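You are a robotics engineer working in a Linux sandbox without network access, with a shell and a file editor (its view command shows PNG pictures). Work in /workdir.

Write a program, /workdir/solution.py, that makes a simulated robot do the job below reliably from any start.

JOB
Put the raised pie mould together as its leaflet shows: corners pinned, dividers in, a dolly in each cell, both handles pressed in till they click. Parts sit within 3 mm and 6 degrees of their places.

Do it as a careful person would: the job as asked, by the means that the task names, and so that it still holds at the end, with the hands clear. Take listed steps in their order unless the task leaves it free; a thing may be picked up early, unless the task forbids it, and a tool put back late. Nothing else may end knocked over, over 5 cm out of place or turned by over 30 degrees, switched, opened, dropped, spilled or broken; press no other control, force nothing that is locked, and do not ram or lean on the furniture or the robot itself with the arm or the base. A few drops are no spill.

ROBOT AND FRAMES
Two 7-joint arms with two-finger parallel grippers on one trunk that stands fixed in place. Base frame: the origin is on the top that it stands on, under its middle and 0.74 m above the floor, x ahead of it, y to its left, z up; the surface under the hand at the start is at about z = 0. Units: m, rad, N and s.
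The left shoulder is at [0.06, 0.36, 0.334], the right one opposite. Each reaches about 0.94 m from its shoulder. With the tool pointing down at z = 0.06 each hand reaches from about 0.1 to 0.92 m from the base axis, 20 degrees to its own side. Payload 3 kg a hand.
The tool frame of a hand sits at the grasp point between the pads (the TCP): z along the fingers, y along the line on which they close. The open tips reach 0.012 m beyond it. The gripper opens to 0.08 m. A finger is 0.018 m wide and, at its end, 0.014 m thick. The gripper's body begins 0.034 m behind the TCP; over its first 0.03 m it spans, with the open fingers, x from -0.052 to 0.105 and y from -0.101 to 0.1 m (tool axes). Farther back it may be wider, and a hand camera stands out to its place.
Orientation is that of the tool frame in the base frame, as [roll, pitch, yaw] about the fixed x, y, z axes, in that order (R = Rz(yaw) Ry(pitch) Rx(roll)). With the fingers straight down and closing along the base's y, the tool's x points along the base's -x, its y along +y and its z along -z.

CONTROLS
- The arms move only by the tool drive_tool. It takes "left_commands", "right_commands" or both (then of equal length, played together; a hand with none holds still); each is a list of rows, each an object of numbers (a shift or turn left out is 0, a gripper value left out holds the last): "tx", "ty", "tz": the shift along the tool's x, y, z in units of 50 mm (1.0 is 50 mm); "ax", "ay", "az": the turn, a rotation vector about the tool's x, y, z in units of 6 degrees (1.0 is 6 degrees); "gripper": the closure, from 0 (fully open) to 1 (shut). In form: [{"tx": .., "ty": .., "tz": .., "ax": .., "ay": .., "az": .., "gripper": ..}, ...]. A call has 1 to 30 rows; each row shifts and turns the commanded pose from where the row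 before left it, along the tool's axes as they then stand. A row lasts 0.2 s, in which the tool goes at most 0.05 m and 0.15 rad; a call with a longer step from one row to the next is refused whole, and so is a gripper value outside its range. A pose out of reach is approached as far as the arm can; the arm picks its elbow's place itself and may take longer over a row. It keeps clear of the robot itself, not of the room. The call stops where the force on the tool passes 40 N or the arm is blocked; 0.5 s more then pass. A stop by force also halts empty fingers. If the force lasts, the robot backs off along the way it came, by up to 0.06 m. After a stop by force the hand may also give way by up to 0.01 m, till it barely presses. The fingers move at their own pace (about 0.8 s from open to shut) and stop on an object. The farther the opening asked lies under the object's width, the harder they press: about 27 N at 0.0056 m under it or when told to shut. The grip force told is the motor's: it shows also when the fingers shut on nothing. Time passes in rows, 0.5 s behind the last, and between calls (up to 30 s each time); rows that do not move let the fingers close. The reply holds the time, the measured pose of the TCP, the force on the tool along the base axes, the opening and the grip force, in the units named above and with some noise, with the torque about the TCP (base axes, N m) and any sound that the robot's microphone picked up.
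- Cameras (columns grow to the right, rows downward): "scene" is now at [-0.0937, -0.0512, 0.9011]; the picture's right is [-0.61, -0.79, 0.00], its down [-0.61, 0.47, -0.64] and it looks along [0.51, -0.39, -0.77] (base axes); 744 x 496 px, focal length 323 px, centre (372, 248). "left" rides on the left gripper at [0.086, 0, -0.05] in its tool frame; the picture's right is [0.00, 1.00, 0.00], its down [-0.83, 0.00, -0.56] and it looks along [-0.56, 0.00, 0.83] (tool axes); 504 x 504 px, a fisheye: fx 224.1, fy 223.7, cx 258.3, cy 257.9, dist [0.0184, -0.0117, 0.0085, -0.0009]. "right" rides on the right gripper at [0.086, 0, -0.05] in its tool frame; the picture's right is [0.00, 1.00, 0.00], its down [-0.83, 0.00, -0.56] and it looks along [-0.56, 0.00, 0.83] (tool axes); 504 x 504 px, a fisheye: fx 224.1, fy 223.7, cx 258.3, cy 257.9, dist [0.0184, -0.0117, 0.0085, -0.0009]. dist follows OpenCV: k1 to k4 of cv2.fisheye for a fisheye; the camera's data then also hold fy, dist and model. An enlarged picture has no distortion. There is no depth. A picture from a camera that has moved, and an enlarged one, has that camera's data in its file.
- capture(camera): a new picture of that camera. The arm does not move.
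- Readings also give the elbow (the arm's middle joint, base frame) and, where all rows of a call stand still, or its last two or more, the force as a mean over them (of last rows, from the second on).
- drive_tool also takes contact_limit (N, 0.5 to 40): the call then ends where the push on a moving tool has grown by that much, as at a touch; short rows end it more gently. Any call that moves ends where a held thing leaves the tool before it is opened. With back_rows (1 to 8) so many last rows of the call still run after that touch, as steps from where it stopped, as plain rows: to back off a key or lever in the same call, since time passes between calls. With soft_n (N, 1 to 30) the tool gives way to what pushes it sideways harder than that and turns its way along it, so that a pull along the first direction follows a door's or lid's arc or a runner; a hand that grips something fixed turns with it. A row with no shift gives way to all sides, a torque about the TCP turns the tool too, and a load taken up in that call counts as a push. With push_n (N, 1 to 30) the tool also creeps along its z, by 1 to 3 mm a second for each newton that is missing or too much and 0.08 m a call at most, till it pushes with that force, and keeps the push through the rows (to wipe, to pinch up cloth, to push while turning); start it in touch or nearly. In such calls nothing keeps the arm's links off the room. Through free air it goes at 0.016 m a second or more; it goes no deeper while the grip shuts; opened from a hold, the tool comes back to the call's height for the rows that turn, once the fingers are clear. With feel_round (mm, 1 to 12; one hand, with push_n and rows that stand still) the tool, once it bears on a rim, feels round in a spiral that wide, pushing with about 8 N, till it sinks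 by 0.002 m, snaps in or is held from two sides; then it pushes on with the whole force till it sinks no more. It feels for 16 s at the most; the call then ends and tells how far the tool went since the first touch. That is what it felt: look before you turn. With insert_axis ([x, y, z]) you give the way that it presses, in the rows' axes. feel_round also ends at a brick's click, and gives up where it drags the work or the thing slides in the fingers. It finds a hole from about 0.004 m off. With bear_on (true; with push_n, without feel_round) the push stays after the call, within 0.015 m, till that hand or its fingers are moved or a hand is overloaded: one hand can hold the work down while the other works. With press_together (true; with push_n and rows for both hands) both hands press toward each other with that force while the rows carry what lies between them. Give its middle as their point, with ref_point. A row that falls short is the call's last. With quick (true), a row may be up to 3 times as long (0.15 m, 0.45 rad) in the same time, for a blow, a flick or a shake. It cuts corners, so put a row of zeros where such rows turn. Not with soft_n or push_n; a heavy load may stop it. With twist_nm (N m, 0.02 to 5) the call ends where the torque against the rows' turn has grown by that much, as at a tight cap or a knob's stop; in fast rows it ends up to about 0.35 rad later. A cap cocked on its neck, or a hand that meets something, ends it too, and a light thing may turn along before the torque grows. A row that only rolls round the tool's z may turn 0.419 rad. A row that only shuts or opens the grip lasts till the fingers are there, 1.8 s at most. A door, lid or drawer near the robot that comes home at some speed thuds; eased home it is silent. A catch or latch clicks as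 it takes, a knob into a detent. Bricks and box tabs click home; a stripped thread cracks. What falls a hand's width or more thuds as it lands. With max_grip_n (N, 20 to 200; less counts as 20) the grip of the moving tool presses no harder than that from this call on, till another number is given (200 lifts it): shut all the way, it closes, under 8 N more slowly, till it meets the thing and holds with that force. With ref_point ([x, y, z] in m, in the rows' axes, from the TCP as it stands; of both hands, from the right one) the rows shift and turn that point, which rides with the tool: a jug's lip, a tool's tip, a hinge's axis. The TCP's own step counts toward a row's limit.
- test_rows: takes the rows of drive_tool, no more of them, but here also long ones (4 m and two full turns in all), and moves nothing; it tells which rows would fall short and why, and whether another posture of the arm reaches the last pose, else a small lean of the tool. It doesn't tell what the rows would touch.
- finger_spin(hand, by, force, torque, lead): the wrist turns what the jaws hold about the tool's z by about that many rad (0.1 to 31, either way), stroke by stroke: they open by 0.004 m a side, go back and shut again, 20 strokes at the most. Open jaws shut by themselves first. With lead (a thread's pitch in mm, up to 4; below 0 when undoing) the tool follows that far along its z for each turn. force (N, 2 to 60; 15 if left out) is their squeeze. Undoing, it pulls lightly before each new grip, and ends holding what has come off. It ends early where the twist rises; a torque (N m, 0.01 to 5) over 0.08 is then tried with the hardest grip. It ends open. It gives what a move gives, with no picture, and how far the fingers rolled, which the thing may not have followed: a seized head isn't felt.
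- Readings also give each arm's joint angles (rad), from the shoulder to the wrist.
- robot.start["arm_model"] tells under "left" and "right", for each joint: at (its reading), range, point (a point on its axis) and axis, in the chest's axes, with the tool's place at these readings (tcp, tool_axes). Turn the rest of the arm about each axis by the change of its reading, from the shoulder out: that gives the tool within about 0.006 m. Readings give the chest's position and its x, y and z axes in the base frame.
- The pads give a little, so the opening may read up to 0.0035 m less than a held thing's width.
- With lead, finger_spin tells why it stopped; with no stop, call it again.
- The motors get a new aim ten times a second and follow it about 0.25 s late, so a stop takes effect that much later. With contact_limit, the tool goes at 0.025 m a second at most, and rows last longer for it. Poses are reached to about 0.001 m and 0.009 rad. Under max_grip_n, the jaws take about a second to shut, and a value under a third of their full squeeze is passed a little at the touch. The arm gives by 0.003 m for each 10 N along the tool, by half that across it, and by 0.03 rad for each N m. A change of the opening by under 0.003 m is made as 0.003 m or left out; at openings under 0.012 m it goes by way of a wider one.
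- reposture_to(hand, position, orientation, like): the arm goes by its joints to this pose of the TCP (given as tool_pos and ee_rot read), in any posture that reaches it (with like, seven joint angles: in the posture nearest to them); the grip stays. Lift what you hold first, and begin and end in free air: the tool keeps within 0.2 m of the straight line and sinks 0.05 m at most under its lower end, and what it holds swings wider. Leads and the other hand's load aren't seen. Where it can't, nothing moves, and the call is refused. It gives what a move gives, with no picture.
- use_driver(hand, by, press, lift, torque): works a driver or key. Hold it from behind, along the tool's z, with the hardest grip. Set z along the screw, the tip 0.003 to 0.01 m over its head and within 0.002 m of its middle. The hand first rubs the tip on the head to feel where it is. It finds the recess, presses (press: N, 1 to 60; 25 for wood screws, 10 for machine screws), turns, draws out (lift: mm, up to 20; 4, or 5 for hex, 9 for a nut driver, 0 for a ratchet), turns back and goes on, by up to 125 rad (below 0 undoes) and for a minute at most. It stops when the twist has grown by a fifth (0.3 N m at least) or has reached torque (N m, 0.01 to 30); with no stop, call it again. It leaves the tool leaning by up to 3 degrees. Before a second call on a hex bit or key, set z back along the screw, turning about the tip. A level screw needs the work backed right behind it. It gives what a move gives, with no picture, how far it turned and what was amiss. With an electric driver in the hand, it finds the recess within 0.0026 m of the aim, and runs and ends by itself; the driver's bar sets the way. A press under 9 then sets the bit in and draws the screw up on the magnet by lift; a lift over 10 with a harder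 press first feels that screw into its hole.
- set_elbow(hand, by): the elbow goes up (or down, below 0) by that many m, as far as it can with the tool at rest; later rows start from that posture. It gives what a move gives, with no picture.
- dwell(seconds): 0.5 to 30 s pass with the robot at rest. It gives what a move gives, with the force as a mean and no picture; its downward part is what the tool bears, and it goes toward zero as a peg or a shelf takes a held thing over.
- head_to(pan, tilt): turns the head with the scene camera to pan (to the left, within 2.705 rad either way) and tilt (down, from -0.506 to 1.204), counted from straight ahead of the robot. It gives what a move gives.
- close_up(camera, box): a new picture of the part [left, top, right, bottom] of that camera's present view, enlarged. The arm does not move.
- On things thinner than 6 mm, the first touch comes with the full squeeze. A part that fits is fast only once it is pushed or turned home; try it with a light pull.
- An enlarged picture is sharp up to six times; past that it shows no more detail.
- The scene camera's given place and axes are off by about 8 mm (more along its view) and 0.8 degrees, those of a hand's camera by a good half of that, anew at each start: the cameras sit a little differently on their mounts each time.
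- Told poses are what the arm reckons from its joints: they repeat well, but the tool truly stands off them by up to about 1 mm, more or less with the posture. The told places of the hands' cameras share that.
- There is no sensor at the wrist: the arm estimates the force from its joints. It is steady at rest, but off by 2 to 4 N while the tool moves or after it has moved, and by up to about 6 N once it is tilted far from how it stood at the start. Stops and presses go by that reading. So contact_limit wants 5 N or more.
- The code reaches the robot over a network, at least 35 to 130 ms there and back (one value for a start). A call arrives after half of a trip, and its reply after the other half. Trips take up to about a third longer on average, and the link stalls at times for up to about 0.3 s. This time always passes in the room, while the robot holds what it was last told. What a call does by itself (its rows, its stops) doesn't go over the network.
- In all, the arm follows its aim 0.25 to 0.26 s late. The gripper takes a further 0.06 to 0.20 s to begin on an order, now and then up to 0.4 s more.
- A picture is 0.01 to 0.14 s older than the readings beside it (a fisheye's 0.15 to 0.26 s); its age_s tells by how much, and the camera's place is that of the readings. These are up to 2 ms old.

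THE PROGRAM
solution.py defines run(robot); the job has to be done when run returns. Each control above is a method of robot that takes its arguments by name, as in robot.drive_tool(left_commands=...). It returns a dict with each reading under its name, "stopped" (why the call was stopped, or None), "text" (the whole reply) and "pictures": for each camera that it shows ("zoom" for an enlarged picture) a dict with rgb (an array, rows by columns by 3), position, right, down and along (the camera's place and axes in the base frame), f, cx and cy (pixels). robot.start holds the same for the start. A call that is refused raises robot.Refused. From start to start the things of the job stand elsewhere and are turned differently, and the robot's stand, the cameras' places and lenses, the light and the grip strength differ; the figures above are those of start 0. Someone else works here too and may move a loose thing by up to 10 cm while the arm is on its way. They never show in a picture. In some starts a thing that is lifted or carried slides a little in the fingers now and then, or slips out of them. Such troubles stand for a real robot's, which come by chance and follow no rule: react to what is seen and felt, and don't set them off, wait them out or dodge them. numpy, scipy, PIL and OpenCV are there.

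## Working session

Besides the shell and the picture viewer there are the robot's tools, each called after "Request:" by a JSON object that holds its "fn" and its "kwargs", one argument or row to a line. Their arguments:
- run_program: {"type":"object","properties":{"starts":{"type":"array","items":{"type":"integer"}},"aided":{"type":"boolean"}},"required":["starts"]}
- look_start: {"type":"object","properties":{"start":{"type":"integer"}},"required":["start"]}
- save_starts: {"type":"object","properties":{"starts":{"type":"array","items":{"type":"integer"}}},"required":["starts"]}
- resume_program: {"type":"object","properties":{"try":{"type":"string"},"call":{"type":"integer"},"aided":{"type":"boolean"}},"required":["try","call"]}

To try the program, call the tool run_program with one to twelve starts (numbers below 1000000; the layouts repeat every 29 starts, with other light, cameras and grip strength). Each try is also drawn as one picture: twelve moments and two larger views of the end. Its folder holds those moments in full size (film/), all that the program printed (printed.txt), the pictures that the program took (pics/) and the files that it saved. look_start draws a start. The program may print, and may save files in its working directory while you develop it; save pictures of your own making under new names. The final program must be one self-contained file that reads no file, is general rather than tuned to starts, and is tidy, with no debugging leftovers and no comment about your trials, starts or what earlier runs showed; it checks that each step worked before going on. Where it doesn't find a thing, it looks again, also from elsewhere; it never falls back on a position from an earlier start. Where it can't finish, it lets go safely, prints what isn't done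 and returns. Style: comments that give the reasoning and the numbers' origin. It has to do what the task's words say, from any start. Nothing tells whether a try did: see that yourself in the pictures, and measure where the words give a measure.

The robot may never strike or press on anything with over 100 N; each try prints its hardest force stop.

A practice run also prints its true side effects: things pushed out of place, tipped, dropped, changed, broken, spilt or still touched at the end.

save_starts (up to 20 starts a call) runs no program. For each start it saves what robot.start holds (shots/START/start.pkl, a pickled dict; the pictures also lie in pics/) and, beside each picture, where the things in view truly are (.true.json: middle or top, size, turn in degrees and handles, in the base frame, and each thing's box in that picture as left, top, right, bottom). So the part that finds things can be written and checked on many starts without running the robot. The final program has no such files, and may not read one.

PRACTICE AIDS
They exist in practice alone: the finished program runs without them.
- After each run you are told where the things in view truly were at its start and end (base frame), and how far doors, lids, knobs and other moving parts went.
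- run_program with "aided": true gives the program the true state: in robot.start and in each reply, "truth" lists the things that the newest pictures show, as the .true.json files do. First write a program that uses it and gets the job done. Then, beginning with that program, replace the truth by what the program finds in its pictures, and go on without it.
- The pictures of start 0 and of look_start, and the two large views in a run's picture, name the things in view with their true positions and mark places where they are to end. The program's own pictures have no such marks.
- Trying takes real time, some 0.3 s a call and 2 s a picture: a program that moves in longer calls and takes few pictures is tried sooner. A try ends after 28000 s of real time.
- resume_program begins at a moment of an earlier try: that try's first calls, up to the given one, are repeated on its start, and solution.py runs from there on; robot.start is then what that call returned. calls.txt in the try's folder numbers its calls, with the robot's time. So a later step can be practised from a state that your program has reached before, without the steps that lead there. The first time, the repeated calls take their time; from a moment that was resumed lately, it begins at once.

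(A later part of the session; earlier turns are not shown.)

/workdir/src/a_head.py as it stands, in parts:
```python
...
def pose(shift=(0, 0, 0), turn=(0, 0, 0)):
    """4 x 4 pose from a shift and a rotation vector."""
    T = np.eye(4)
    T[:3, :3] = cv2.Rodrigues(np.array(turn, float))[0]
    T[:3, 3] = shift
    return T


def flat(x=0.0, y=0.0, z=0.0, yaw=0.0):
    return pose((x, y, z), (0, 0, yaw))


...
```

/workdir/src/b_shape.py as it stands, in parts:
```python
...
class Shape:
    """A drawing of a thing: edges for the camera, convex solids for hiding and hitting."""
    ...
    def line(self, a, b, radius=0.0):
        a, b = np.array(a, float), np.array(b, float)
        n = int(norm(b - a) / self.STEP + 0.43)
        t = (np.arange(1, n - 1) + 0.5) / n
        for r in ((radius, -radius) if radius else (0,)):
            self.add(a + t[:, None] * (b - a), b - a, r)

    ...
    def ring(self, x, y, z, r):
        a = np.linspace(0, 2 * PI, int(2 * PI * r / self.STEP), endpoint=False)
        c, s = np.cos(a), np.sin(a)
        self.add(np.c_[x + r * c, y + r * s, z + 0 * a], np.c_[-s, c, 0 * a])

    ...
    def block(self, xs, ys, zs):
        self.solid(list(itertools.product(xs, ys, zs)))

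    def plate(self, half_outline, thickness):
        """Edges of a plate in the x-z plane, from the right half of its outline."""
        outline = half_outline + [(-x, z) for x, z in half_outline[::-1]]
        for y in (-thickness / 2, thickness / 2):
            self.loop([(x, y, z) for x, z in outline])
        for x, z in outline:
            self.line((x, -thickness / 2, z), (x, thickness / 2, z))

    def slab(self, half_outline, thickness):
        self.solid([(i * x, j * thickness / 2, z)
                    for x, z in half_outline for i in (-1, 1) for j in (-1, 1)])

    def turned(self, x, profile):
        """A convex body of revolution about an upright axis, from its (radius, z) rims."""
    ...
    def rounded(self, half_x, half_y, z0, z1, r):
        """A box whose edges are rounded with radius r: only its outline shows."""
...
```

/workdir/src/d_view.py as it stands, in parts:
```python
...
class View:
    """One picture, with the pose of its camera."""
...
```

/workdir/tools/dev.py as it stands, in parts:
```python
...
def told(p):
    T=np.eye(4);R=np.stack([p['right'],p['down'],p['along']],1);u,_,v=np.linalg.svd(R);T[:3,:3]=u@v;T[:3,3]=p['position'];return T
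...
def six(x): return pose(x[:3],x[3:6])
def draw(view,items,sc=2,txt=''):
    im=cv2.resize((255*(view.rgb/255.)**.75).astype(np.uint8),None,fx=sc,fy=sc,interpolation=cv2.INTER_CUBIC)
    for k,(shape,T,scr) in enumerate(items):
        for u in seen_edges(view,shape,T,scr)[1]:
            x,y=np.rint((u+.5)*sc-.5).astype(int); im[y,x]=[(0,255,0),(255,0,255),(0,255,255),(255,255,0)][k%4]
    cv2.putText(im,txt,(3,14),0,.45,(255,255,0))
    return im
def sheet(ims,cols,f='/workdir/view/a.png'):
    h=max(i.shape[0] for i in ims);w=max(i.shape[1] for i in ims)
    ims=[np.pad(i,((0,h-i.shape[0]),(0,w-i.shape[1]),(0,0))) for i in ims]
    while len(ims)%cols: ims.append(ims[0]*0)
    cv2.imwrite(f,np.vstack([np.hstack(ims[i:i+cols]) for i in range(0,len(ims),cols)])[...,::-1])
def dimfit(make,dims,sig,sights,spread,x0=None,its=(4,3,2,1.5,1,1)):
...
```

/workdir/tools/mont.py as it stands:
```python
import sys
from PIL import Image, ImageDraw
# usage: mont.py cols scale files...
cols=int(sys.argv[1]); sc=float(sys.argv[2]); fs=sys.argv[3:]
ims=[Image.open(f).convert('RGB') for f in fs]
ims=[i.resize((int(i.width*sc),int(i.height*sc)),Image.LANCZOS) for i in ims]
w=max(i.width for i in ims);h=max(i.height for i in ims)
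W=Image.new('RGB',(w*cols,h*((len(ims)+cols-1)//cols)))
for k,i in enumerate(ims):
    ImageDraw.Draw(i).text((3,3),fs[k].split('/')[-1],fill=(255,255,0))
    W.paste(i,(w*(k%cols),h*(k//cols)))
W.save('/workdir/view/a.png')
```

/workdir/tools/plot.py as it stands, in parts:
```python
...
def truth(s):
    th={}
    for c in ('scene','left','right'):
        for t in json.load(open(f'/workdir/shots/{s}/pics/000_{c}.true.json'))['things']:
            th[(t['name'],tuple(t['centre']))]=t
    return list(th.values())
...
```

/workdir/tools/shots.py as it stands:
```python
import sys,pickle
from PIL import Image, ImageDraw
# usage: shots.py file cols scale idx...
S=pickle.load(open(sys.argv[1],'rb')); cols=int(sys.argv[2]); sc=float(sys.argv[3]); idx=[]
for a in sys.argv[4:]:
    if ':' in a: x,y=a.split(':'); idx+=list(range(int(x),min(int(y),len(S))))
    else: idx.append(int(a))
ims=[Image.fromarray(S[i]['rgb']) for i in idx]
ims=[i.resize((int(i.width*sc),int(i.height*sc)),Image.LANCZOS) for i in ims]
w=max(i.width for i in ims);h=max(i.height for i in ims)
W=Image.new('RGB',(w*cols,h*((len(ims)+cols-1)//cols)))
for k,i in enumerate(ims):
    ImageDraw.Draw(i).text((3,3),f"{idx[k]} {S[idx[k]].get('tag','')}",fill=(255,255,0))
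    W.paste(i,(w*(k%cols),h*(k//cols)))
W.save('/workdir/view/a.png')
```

View /workdir/view/a.png

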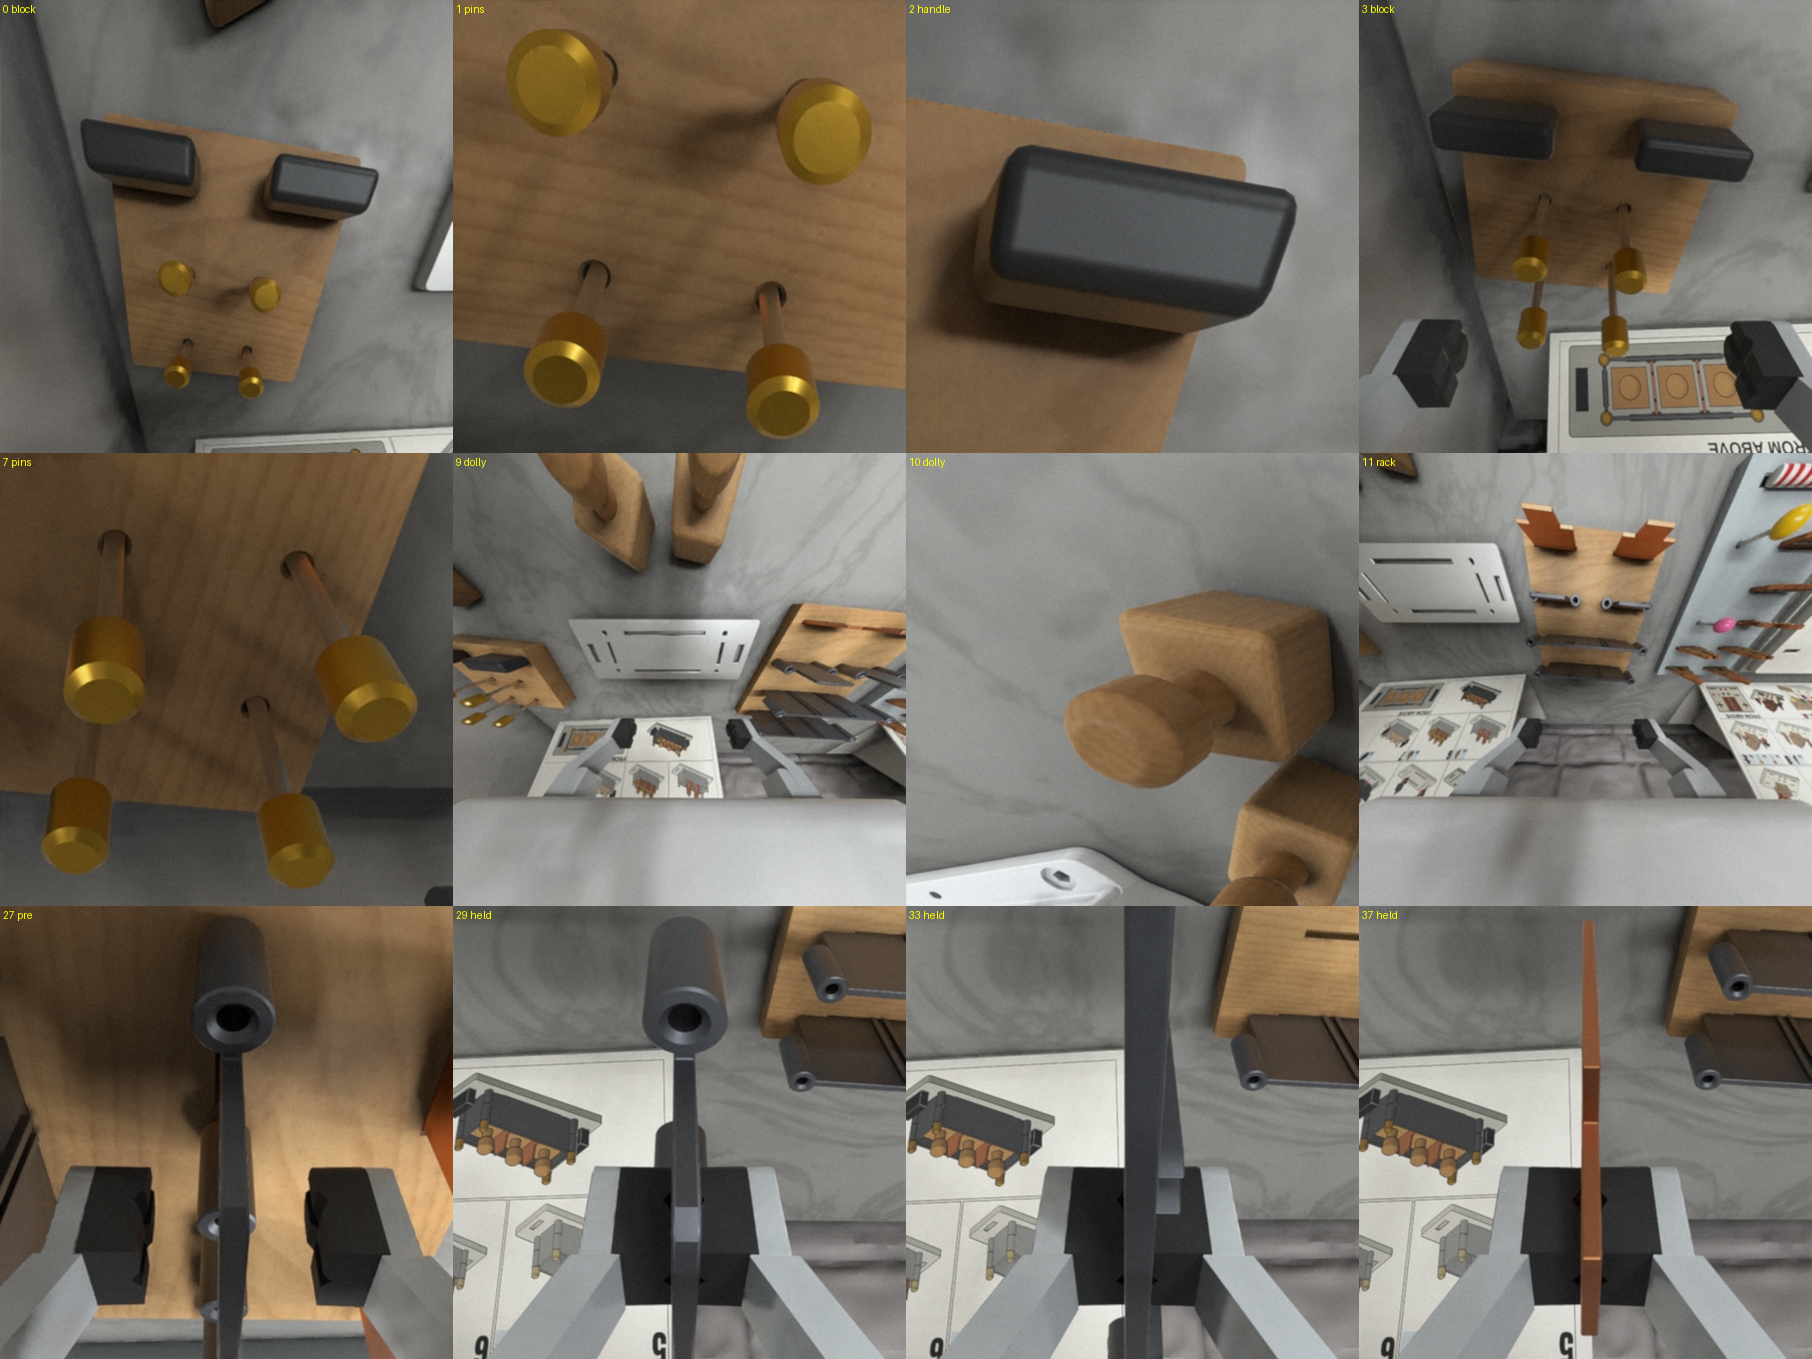

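```bash
cd /workdir && python3 tools/mont.py 5 0.5 $(for i in $(seq 0 28); do echo shots/$i/pics/000_scene.png; done); python3 -c "
import pickle,numpy as np
for s in range(29):
    d=pickle.load(open(f'shots/{s}/start.pkl','rb'));print(s,d['right_tool_pos'],d['right_joint angles'],d['left_tool_pos'],d['head pan, tilt'])
"
```

```text
0 [0.069, -0.7798, 0.3013] [-1.546, -0.349, -0.003, 2.527, -0.002, 0.965, -1.55] [0.5569, -0.0544, 0.3372] [-0.658, 0.873]
1 [0.3306, -0.4604, 0.318] [0.091, -0.923, -0.412, 2.826, -0.349, 1.218, -0.042] [0.5501, -0.1033, 0.2712] [-0.593, 1.155]
2 [0.0664, -0.668, 0.3043] [-1.623, -0.761, 0.073, 2.822, 0.056, 1.079, -1.599] [0.4837, -0.0354, 0.301] [-0.716, 1.119]
3 [0.3117, -0.4641, 0.3465] [-0.051, -0.979, -0.29, 2.8, -0.248, 1.311, -0.15] [0.4855, -0.0237, 0.2497] [-0.429, 1.066]
4 [0.3765, -0.4355, 0.2887] [-0.258, -0.665, 0.024, 2.806, 0.017, 1.002, -0.248] [0.6113, -0.0387, 0.2662] [-0.25, 1.082]
5 [0.4621, -0.476, 0.2765] [-0.305, -0.318, 0.024, 2.566, 0.009, 0.894, -0.288] [0.4847, -0.0265, 0.3459] [-0.639, 1.1]
6 [0.4414, -0.4773, 0.2611] [-0.316, -0.356, 0.017, 2.646, 0.009, 0.85, -0.307] [0.5546, -0.0762, 0.2948] [-0.283, 1.063]
7 [0.3817, -0.483, 0.2735] [-0.424, -0.569, 0.061, 2.782, 0.04, 0.929, -0.4] [0.4841, -0.0223, 0.3319] [-0.686, 0.932]
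8 [0.1571, -0.6521, 0.3031] [-0.578, -0.922, -0.635, 2.794, -0.529, 1.213, -0.796] [0.5494, -0.0909, 0.2994] [-0.834, 1.08]
9 [0.3775, -0.4135, 0.2811] [-0.225, -0.67, 0.061, 2.829, 0.045, 0.981, -0.202] [0.5514, -0.0959, 0.3034] [-0.794, 0.96]
10 [0.3403, -0.4858, 0.2693] [0.0, -0.771, -0.447, 2.875, -0.363, 1.018, -0.134] [0.5507, -0.1006, 0.2798] [-0.522, 1.072]
11 [0.3536, -0.4842, 0.3429] [-0.398, -0.752, -0.002, 2.717, -0.002, 1.176, -0.4] [0.5269, -0.0298, 0.2942] [-0.354, 1.086]
12 [0.0697, -0.7801, 0.3156] [-1.538, -0.367, -0.009, 2.503, -0.005, 1.005, -1.545] [0.5564, -0.0625, 0.26] [-0.93, 0.941]
13 [0.0685, -0.7798, 0.2505] [-1.564, -0.269, 0.014, 2.595, 0.005, 0.815, -1.553] [0.5309, -0.0132, 0.2598] [-0.661, 1.037]
14 [0.3405, -0.4115, 0.317] [0.063, -0.888, -0.23, 2.845, -0.194, 1.18, -0.01] [0.5558, -0.0674, 0.3335] [-0.201, 1.127]
15 [0.3546, -0.404, 0.2869] [0.084, -0.798, -0.237, 2.875, -0.195, 1.058, 0.012] [0.5149, -0.0181, 0.3174] [-0.276, 1.072]
16 [0.0689, -0.7795, 0.2763] [-1.557, -0.314, 0.007, 2.562, 0.002, 0.894, -1.552] [0.556, -0.0633, 0.2575] [-0.764, 1.045]
17 [0.0688, -0.7798, 0.2603] [-1.56, -0.286, 0.012, 2.583, 0.005, 0.845, -1.553] [0.4848, -0.0173, 0.2809] [-0.901, 0.962]
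18 [0.3984, -0.4518, 0.2814] [-0.286, -0.559, 0.021, 2.752, 0.014, 0.948, -0.276] [0.5497, -0.0136, 0.2643] [-1.075, 1.002]
19 [0.3766, -0.5563, 0.255] [-0.59, -0.433, 0.037, 2.73, 0.021, 0.845, -0.571] [0.582, -0.0572, 0.248] [-0.59, 0.92]
20 [0.3769, -0.5562, 0.2888] [-0.581, -0.49, 0.026, 2.679, 0.016, 0.951, -0.567] [0.5534, -0.0853, 0.2906] [-0.377, 1.047]
21 [0.4254, -0.499, 0.3478] [-0.368, -0.496, 0.003, 2.525, 0.002, 1.112, -0.365] [0.5517, -0.0803, 0.3465] [-0.6, 0.895]
22 [0.3019, -0.458, 0.3392] [0.094, -1.07, -0.405, 2.833, -0.361, 1.356, -0.028] [0.5894, -0.0355, 0.328] [-0.34, 1.061]
23 [0.4195, -0.4511, 0.3472] [-0.241, -0.564, -0.007, 2.58, -0.003, 1.126, -0.244] [0.5516, -0.0984, 0.2748] [-0.286, 1.105]
24 [0.3796, -0.4554, 0.3031] [-0.316, -0.654, 0.024, 2.759, 0.017, 1.035, -0.304] [0.5478, -0.0765, 0.3414] [-0.234, 1.131]
25 [0.0694, -0.7796, 0.3063] [-1.44, -0.358, -0.105, 2.519, -0.045, 0.981, -1.515] [0.5493, -0.1066, 0.2446] [-0.934, 1.018]
26 [0.4152, -0.4864, 0.2769] [-0.36, -0.456, 0.017, 2.686, 0.009, 0.911, -0.349] [0.5551, -0.0726, 0.3222] [-0.227, 1.127]
27 [0.4082, -0.5206, 0.3173] [-0.438, -0.49, 0.007, 2.604, 0.003, 1.03, -0.435] [0.485, -0.0018, 0.3361] [-0.667, 1.007]
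28 [0.4692, -0.4861, 0.2719] [-0.323, -0.281, 0.023, 2.543, 0.009, 0.878, -0.305] [0.5567, -0.0546, 0.3029] [-0.677, 1.051]
```

View /workdir/view/a.png

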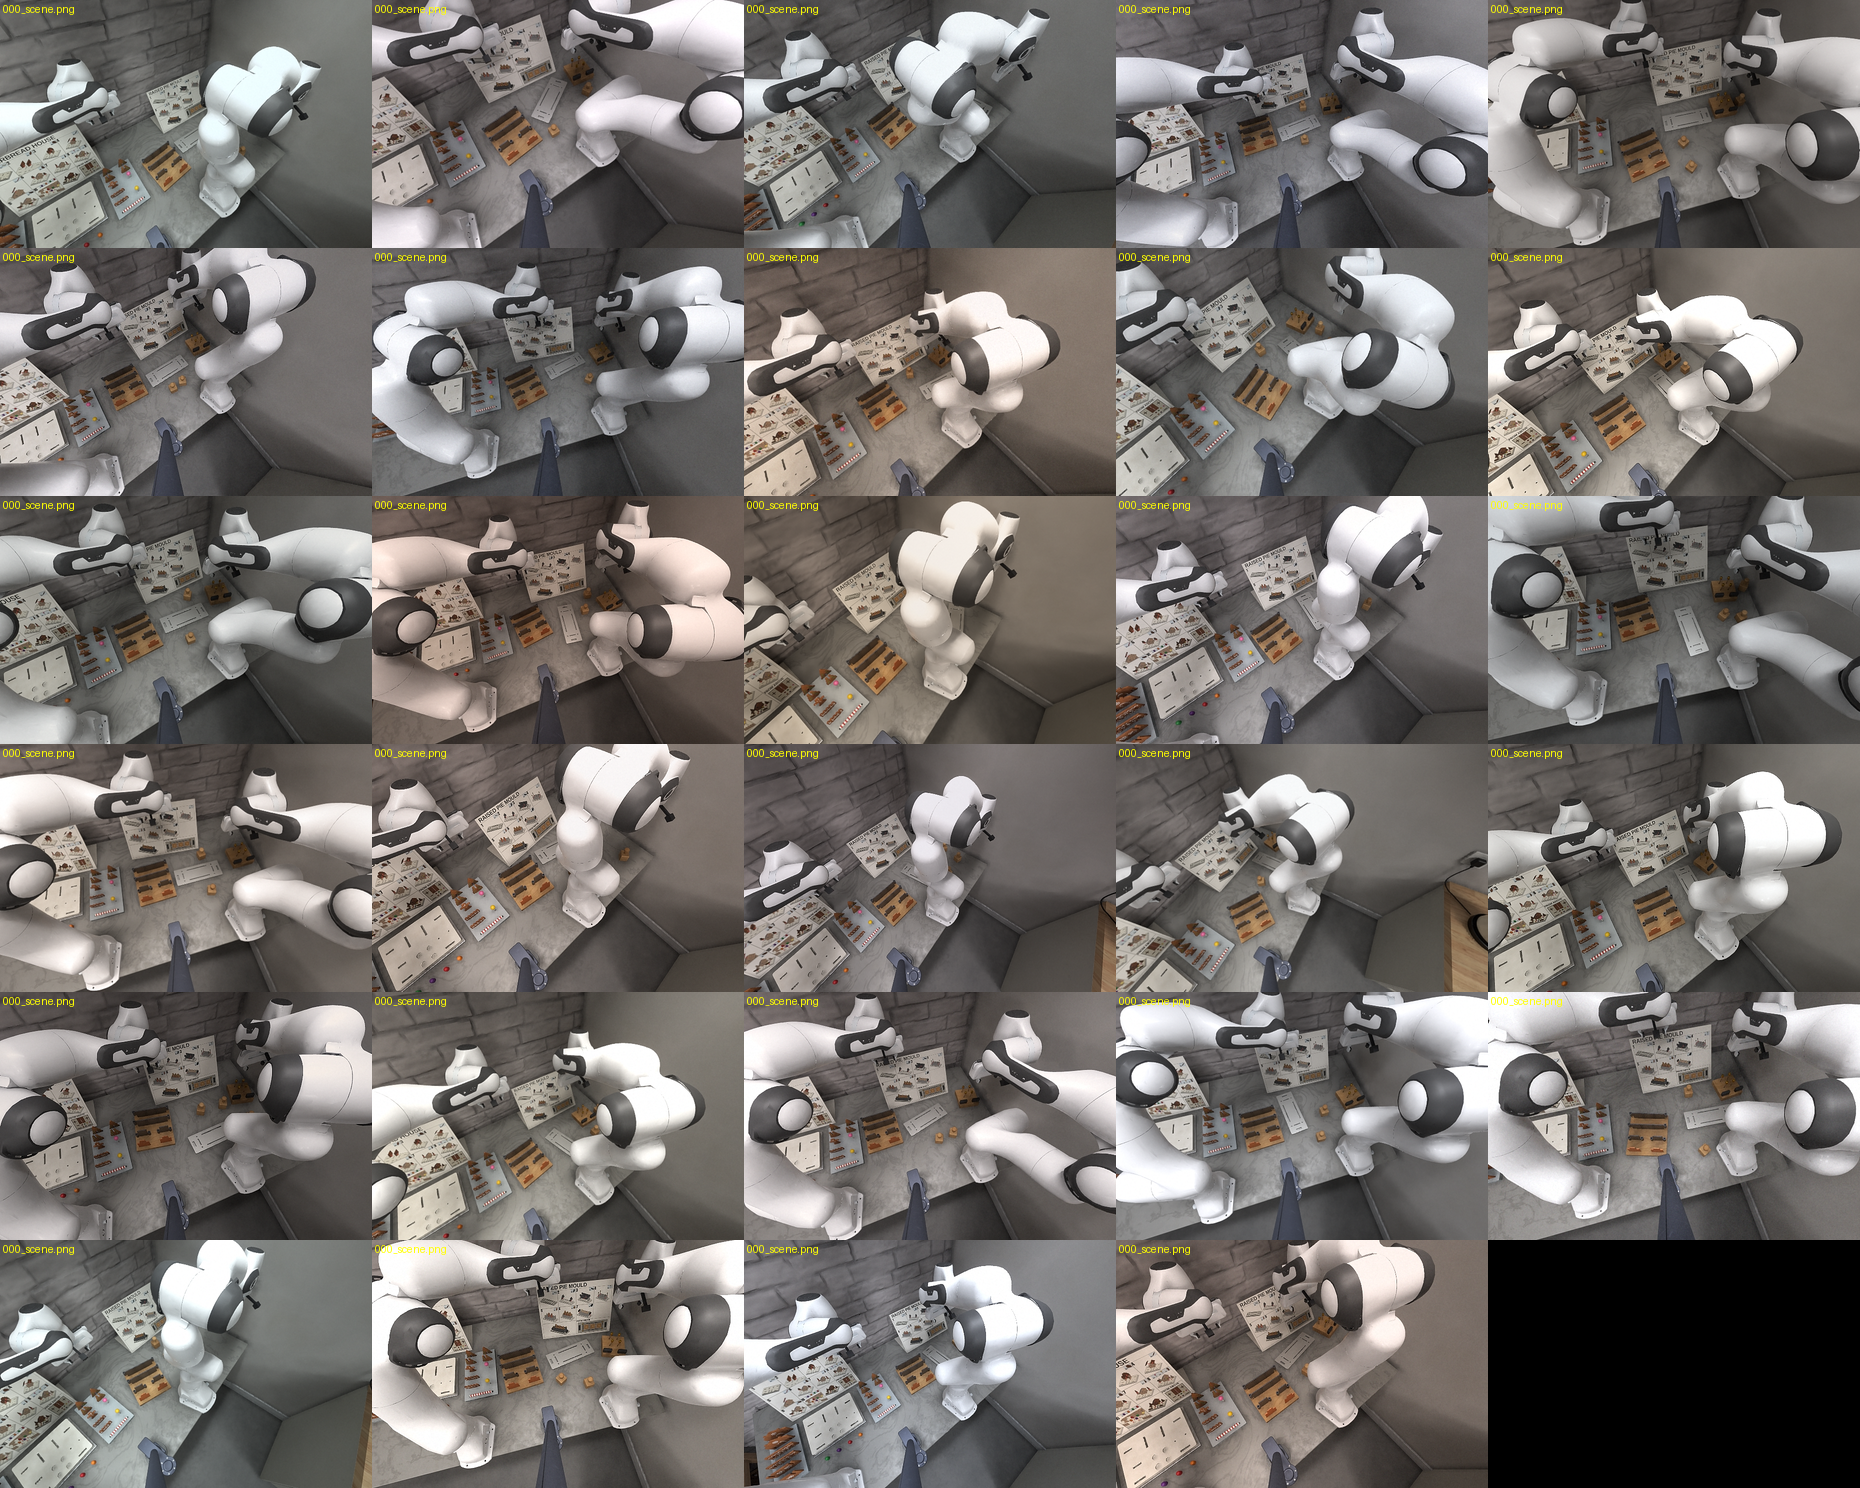

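```bash
cd /workdir && cat >> tools/dev.py <<'E'
sys.path.insert(0,'/workdir/tools')
from plot import truth
def tpose(t): return flat(*t['centre'][:2],t['foot_top_z'][0],np.radians(t['yaw']))
def calview(p,run):
    M,Mn=pickle.load(open('/workdir/exp/mount.pkl','rb'))[run,p['hand']];return View(p,told(p)@inv(Mn)@M)
E
python3 -c "
import pickle;print(pickle.load(open('exp/mount.pkl','rb')).keys())"
cat > exp/m3.py <<'E'
exec(open('/workdir/tools/dev.py').read())
S=pickle.load(open('runs/005_start5/shots.pkl','rb'));key=list(pickle.load(open('exp/mount.pkl','rb')))[0][0]
V={i:calview(p,key) for i,p in enumerate(S) if p['hand']=='right'}
TR=truth(5)
def pin(R=7,rt=5,ch=2,hz=67,cb=2,rs=2.5):
    s=Shape();s.turned(0,[(rs,26),(rs,hz)]);s.turned(0,[(R-cb,hz),(R,hz+cb),(R,83-ch),(rt,83)]);return s
ims=[]
pins=[tpose(t) for t in TR if t['name']=='corner pin']
def P(k,x): return pins[k]@flat(z=.083)@pose((x[4*k],x[4*k+1],x[16]),(x[4*k+2],x[4*k+3],0))@flat(z=-.083)
x0=np.zeros(17);I=(1,4,7)
for k in range(4):
    def pl(x,k=k):
        y=np.zeros(17);y[4*k:4*k+4]=x;return P(k,y)
    f=Fit([(V[i],pin(),lambda x,i=i:inv(V[i].camera)@pl(x),[]) for i in I],[.002,.002,.03,.03]);print(f.x*1000,f.support);x0[4*k:4*k+4]=f.x
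d=dict(R=7,rt=5,ch=2,hz=67,cb=1,rs=2.5)
d,x=dimfit(pin,d,dict(R=.5,rt=.5,ch=.5,hz=2,cb=.5,rs=.5),[(V[i],lambda x,i=i,k=k:inv(V[i].camera)@P(k,x),[]) for i in I for k in range(4)],[.002,.002,.03,.03]*4+[.001],x0,its=(6,5,4,3,3,2,2,1.5,1,1));print(x*1000)
ims+=[draw(V[i],[(pin(**d),inv(V[i].camera)@P(k,x),[]) for k in range(4)],1.25) for i in I]
def handle(hx=24,hy=8,r=3,top=38):
    s=Shape();s.rounded(hx,hy,8,top,r);return s
H=[tpose(t)@flat(yaw=PI/2) for t in TR if t['name']=='mould handle'][0];I=(2,5,8)
pl=lambda x:H@six(x)
f=Fit([(V[i],handle(),lambda x,i=i:inv(V[i].camera)@pl(x),[]) for i in I],[.002,.002,.0005,.003,.003,.02]);print(f.x*1000,f.support)
d,x=dimfit(handle,dict(hx=24,hy=8,r=3,top=38),dict(hx=.5,hy=.5,r=1,top=1),[(V[i],lambda x,i=i:inv(V[i].camera)@pl(x),[]) for i in I],[.002,.002,.0005,.003,.003,.02],f.x);print(x*1000)
ims+=[draw(V[i],[(handle(**d),inv(V[i].camera)@pl(x),[])],1.25) for i in I]
sheet(ims,3)
E
python3 exp/m3.py
```

```text
dict_keys([('004_start5', 'right'), ('007_start22', 'right'), ('007_start22', 'left')])
[ 1.843 -0.594  6.711 28.584] 0.7256452870719495
[ -0.377  -1.733  14.672 -13.967] 0.713993314486447
[  0.406   0.682 -21.178   5.92 ] 0.7343895270886239
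[ -1.011  -0.262 -20.604 -28.064] 0.6960241401318082
support 0.77 rms 0.52 R=6.95(0.01) rt=4.95(0.01) ch=2.06(0.02) hz=67.27(0.03) cb=-0.07(0.01) rs=2.56(0.01)
[  1.832  -0.59    6.527  26.788  -0.324  -1.706  28.666 -14.834   0.411   0.698 -23.884   6.177  -1.002  -0.258   1.515 -31.888  -0.025]
[ 0.58   0.964 -0.432  0.495 -2.929  1.753] 0.5893969474658046
support 0.84 rms 0.44 hx=23.76(0.02) hy=7.80(0.01) r=3.62(0.05) top=38.76(0.09)
[ 0.002  0.781 -1.04   0.066  2.716  3.69 ]
```

View /workdir/view/a.png

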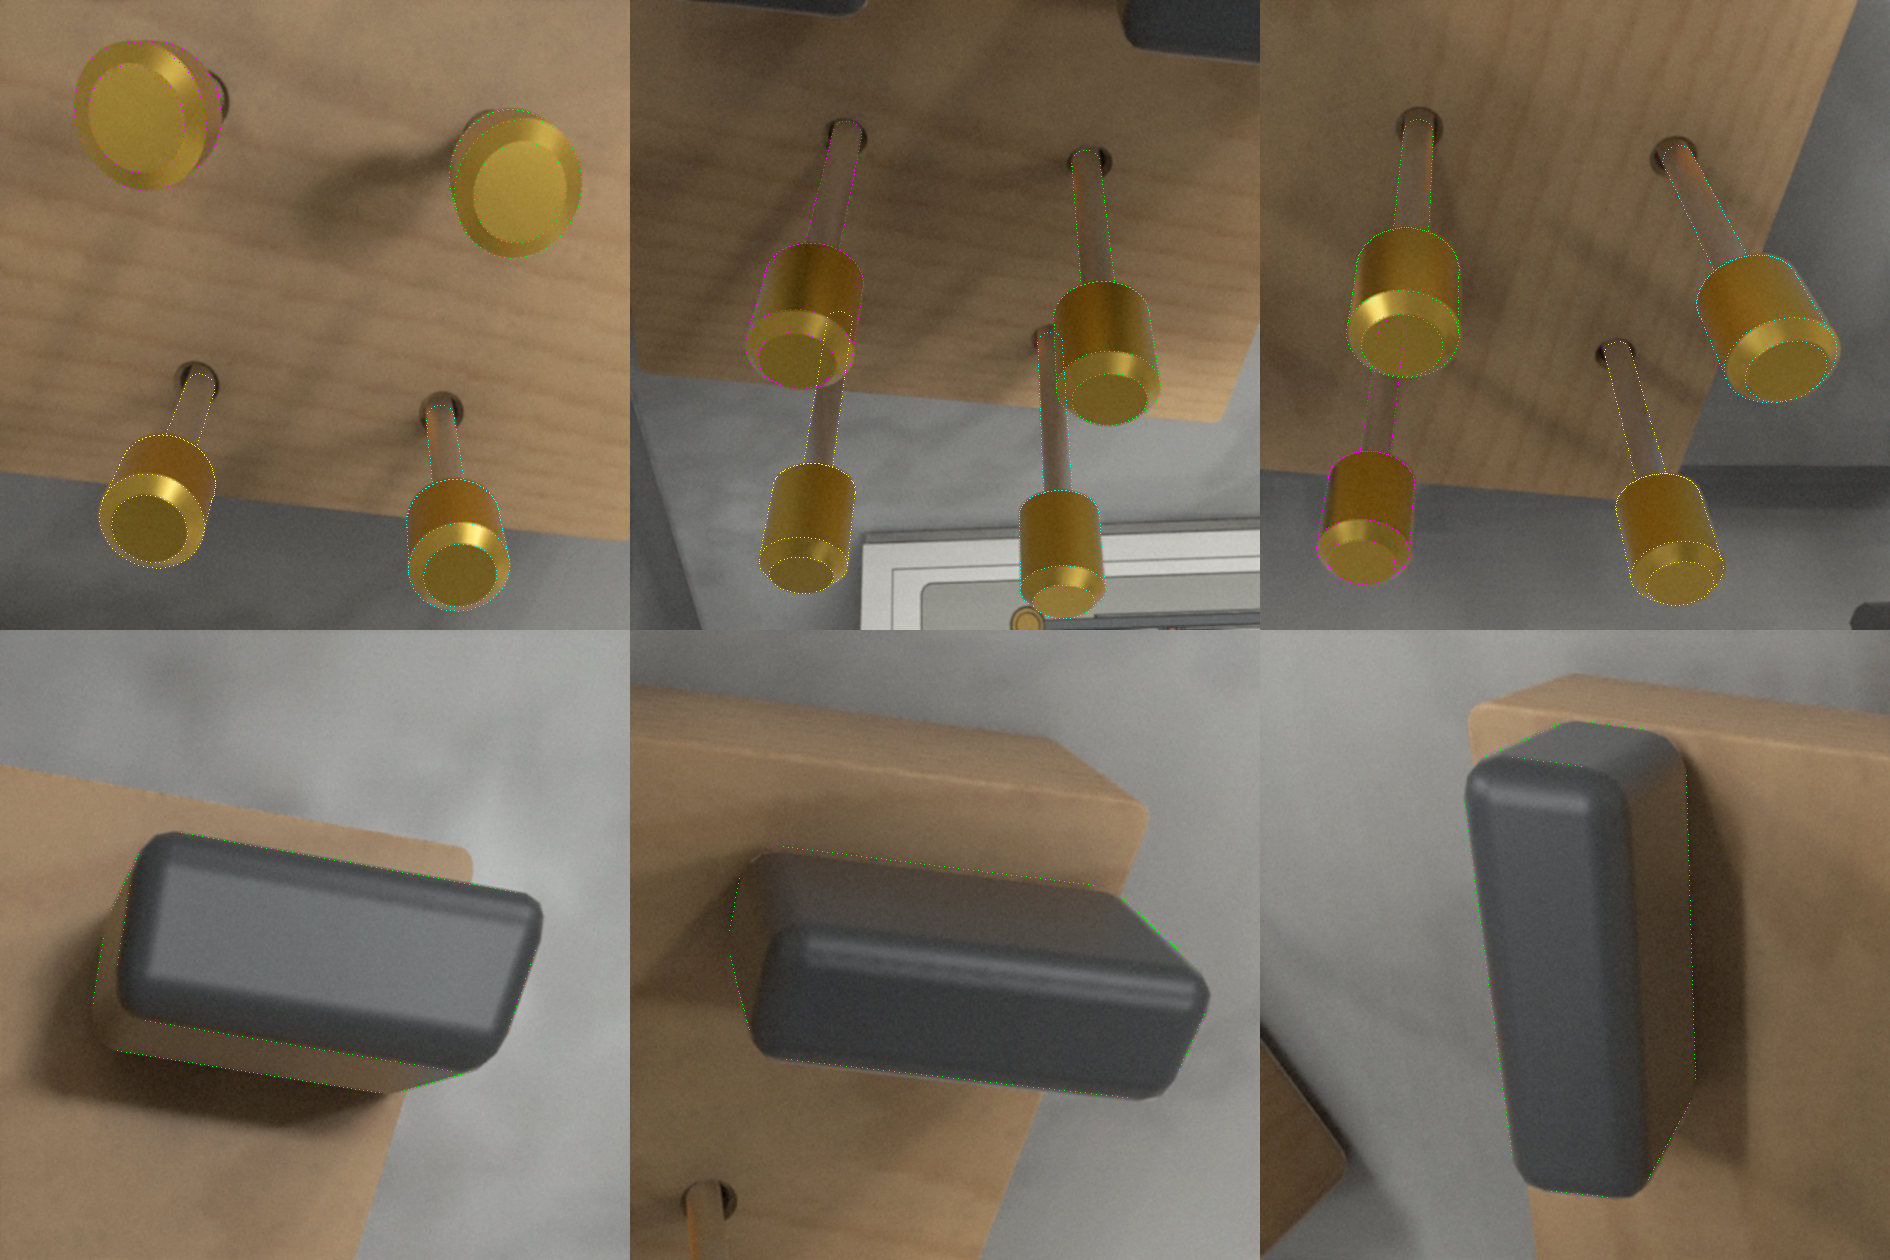

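```bash
cd /workdir && cat > exp/m4.py <<'E'
exec(open('/workdir/tools/dev.py').read())
S=pickle.load(open('runs/005_start5/shots.pkl','rb'));key='004_start5'
V={i:calview(p,key) for i,p in enumerate(S) if p['hand']=='right'}
TR=truth(5);ims=[]
def knuckle(s,x,z0,z1,R,rf,rh,df):
    s.turned(x,[(R,z0),(R,z1)]);s.ring(x,0,z1,rf)
def short(R=7.4,rf=4.8,z1=36,w=23.7,t=4,top=68):
    s=Shape();o=[(16.5,0),(18,1.5),(18,8),(w,8),(w,top-2.5),(w-2.5,top)];s.plate(o,t);s.slab(o[:3],t);s.slab(o[3:],t)
    for x in(-32,32):knuckle(s,x,8,z1,R,rf,3,2)
    return s
def long(R=7.4,rf=4.8,z0=36.5,w=81.7,t=4,top=68,rd=6,rt=64,ri=2.3,ro=5.3):
    s=Shape();o=[(58.5,0),(60,1.5),(60,8),(w-2.5,8),(w,10.5),(w,top)];s.plate(o,t);s.slab(o[:3],t);s.slab(o[3:],t)
    for x in(-90,90):knuckle(s,x,z0,top,R,rf,3,2)
    for x in(-30,30):
        for k in(-1,1):
            s.block((x+k*ri,x+k*ro),(-2,-rd),(8,rt))
            for e in(ri,ro): s.line((x+k*e,-rd,8),(x+k*e,-rd,rt))
    return s
def div(w=29.3,h=56,t=3,a=16,b=13,top=78):
    s=Shape();o=[(w-2,0),(w,2),(w,h),(a,h),(b,top)];s.plate(o,t);s.slab(o[:3],t);s.slab(o[3:],t);return s
def dolly(h=22.5,z=55,r=3,rn=8,zk=68,zk2=72,R=14,zt=86,rt=11):
    s=Shape();s.rounded(h,h,0,z,r);s.turned(0,[(rn,z),(rn,zk)]);s.turned(0,[(rn+2,zk),(R,zk2),(R,zt),(rt,89)]);return s
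import inspect
floor=Shape();floor.block((-2000,2000),(-2000,2000),(0,18))
for mk,name,I,sig in((short,'short mould wall',(12,16,20,24),dict(R=.5,rf=.5,z1=1,w=1,t=.3)),(long,'long mould wall',(13,17,21,25),dict(R=.5,rf=.5,z0=1,w=1,t=.3,rd=1,ri=.5,ro=.5)),(div,'copper divider',(14,18,22,26),dict(w=1,h=1,t=.3,a=1,b=1)),(dolly,'pie dolly',(10,),dict(z=3,r=1,rn=2,zk2=3,R=1,zt=2,rt=1))):
    d={k:v.default for k,v in inspect.signature(mk).parameters.items()};best=None
    sp=[.001,.001,.0005,.005,.005,.01]
    scr=lambda i:[(floor,inv(V[i].camera))] if mk is not dolly else []
    for H in [tpose(t) for t in TR if t['name']==name]:
        f=Fit([(V[i],mk(),lambda x,i=i:inv(V[i].camera)@H@six(x),scr(i)) for i in I],sp)
        if best is None or f.count>best[0].count: best=f,H
    f,H=best;print(name,f.x*1000,f.support)
    d,x=dimfit(mk,d,sig,[(V[i],lambda x,i=i:inv(V[i].camera)@H@six(x),scr(i)) for i in I],sp,f.x,its=(6,5,4,3,3,2,2,1.5,1,1));print(x*1000)
    ims+=[draw(V[i],[(mk(**d),inv(V[i].camera)@H@six(x),scr(i))],1.25) for i in I[:3]]
sheet(ims[:8]+ims[9:],3)
E
python3 exp/m4.py
```

```text
short mould wall [ 0.205  0.137  0.182  2.081 -1.877 -5.705] 0.6708075010804149
support 0.70 rms 0.63 R=7.17(0.01) rf=4.44(0.02) z1=36.54(0.02) w=23.57(0.01) t=3.71(0.02)
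[ 0.395  0.2    0.058  2.961 -2.094 -7.661]
long mould wall [ 0.537  0.231  0.03  15.908 -1.738 -8.036] 0.7159974344485849
support 0.76 rms 0.50 R=7.19(0.02) rf=4.41(0.04) z0=36.58(0.10) w=82.21(0.06) t=3.98(0.03) rd=4.81(0.04) ri=0.93(0.05) ro=5.08(0.06)
[ 0.612 -0.848  0.064  0.195 -1.688 -7.451]
copper divider [ 0.698 -0.819 -0.02  -1.45   0.774 -5.647] 0.7007652827181001
support 0.75 rms 0.57 w=29.12(0.01) h=55.89(0.02) t=2.76(0.01) a=15.96(0.02) b=12.83(0.02)
[ 0.953 -0.464  0.068  3.768 -1.938 -7.257]
pie dolly [ 1.005  2.278 -2.848  6.492  2.714 -3.909] 0.5012034184913132
support 0.71 rms 0.46 z=52.42(0.15) r=5.97(0.22) rn=8.15(0.06) zk2=72.32(0.10) R=13.36(0.05) zt=85.88(0.07) rt=10.36(0.06)
[  1.043   1.24   -1.715  10.343 -11.557   3.481]
```

View /workdir/view/a.png

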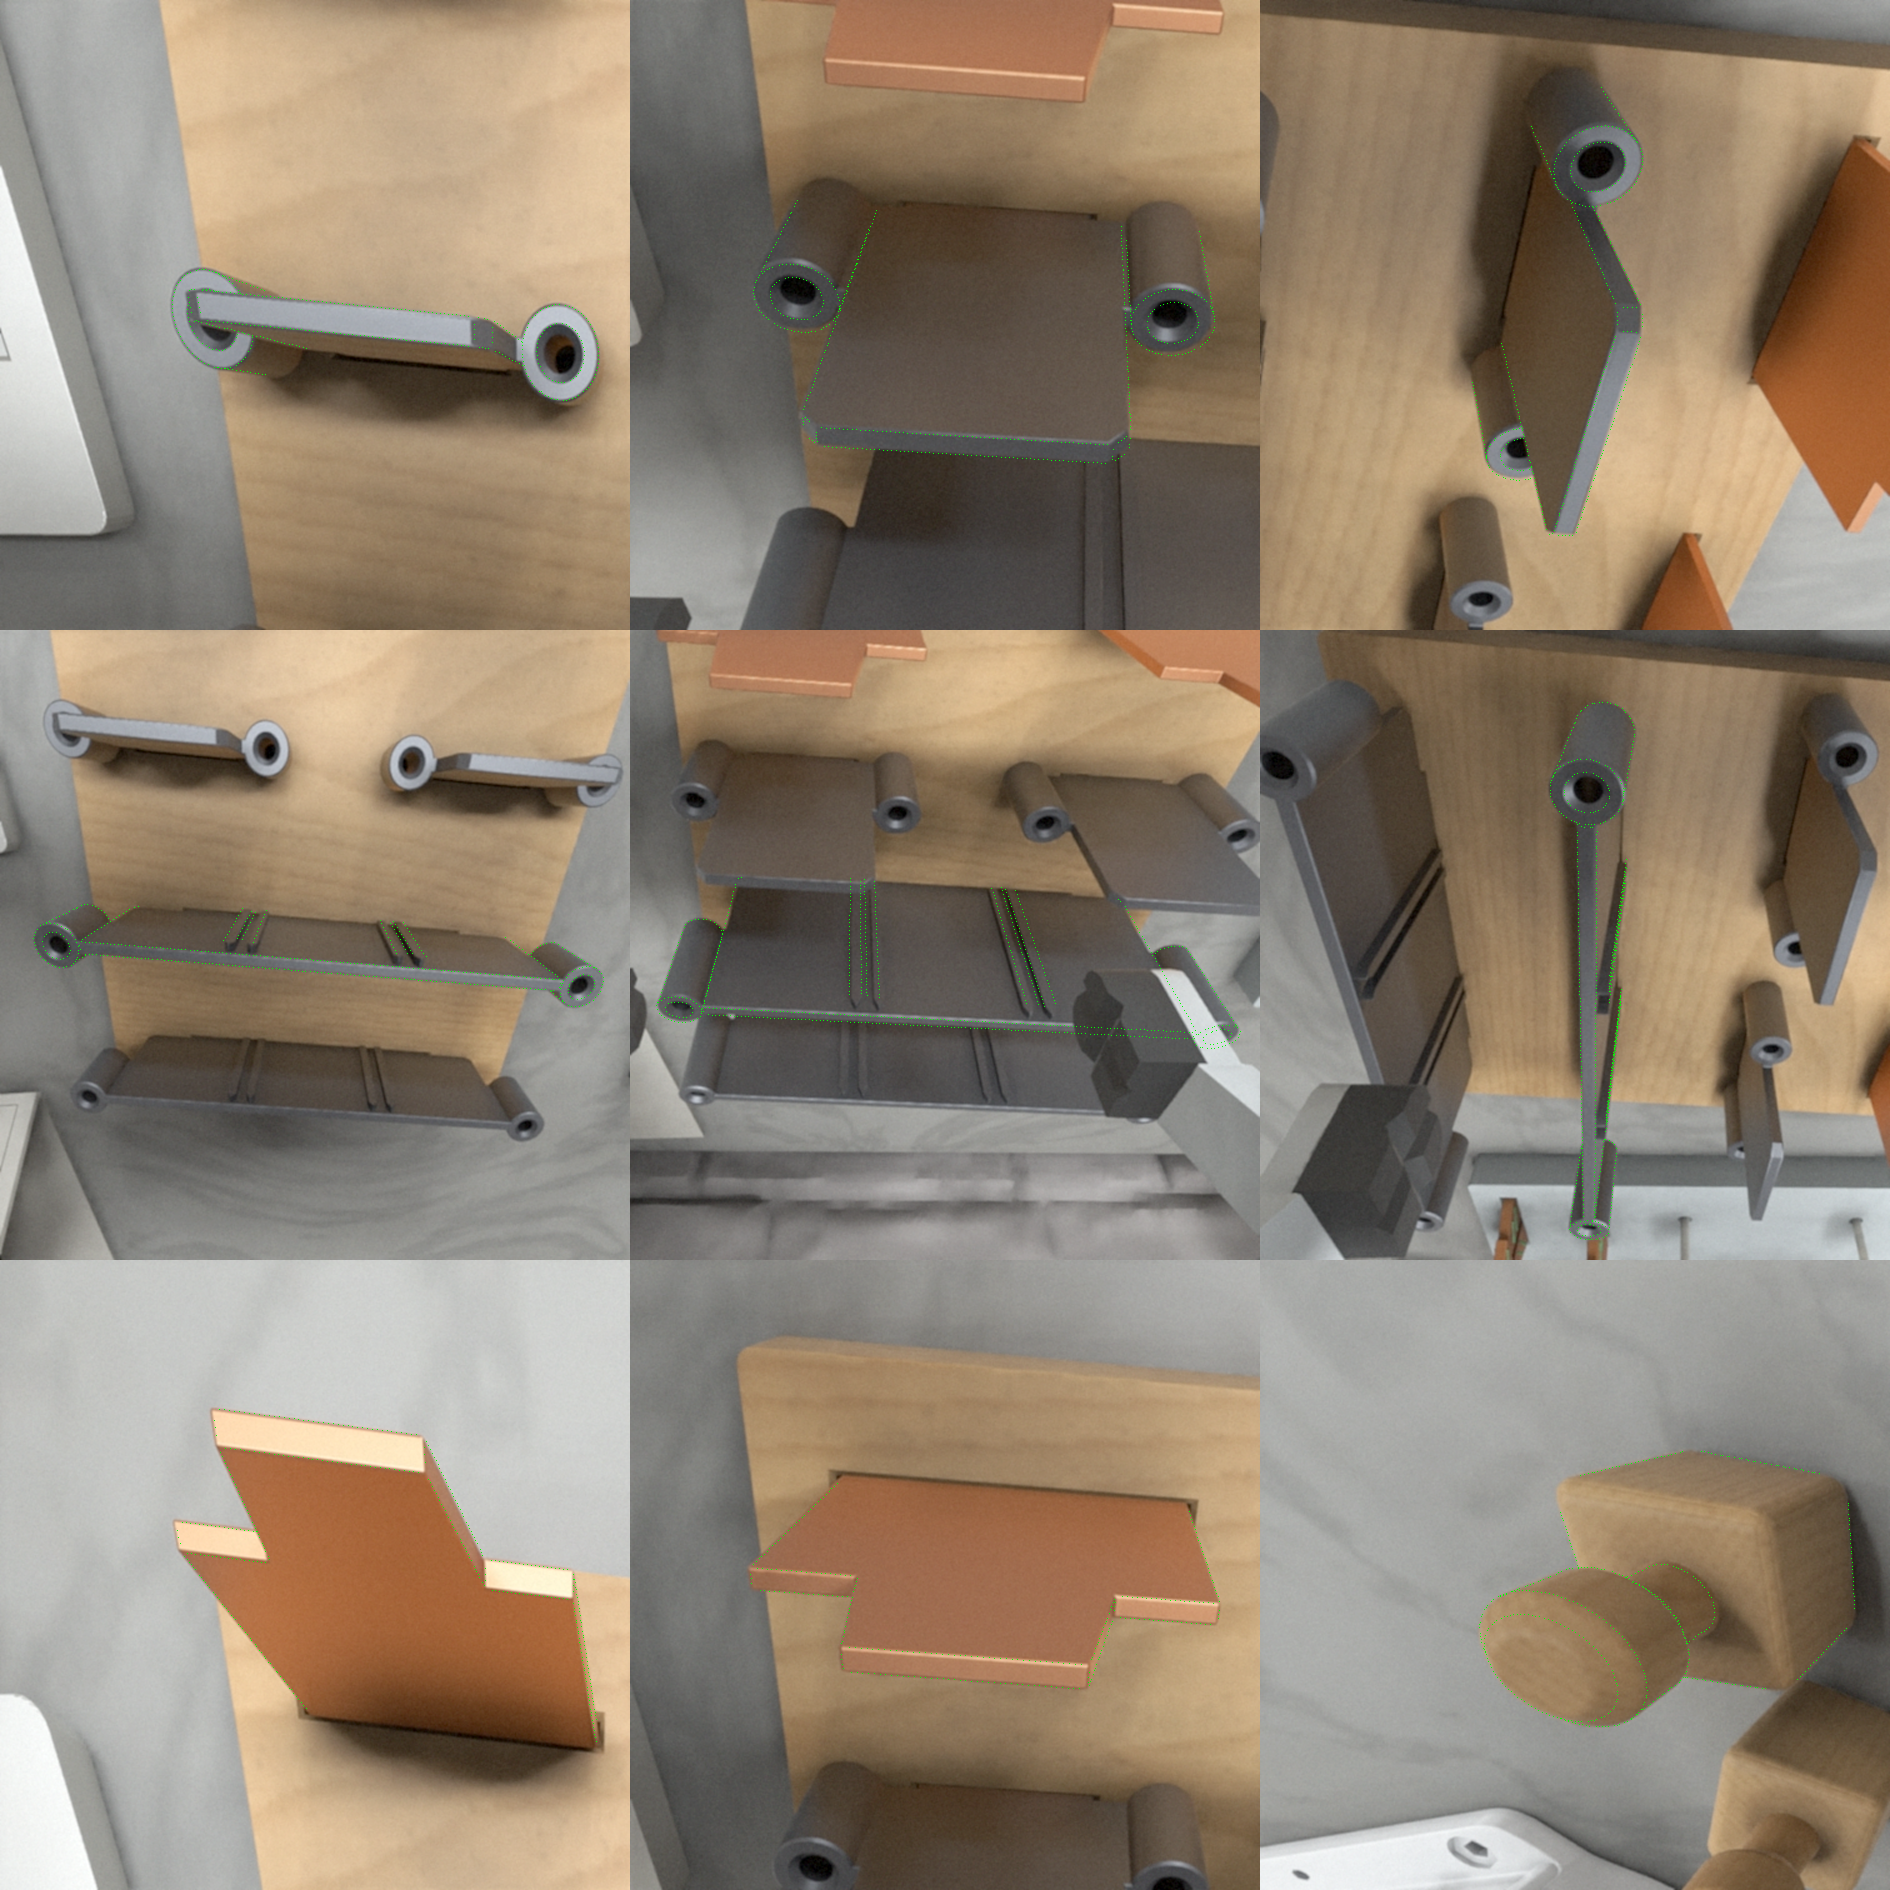

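```bash
cd /workdir && python3 tools/shots.py runs/007_start22/shots.pkl 3 1.25 15 16 18 20 37 41
```

```text
(no output)
```

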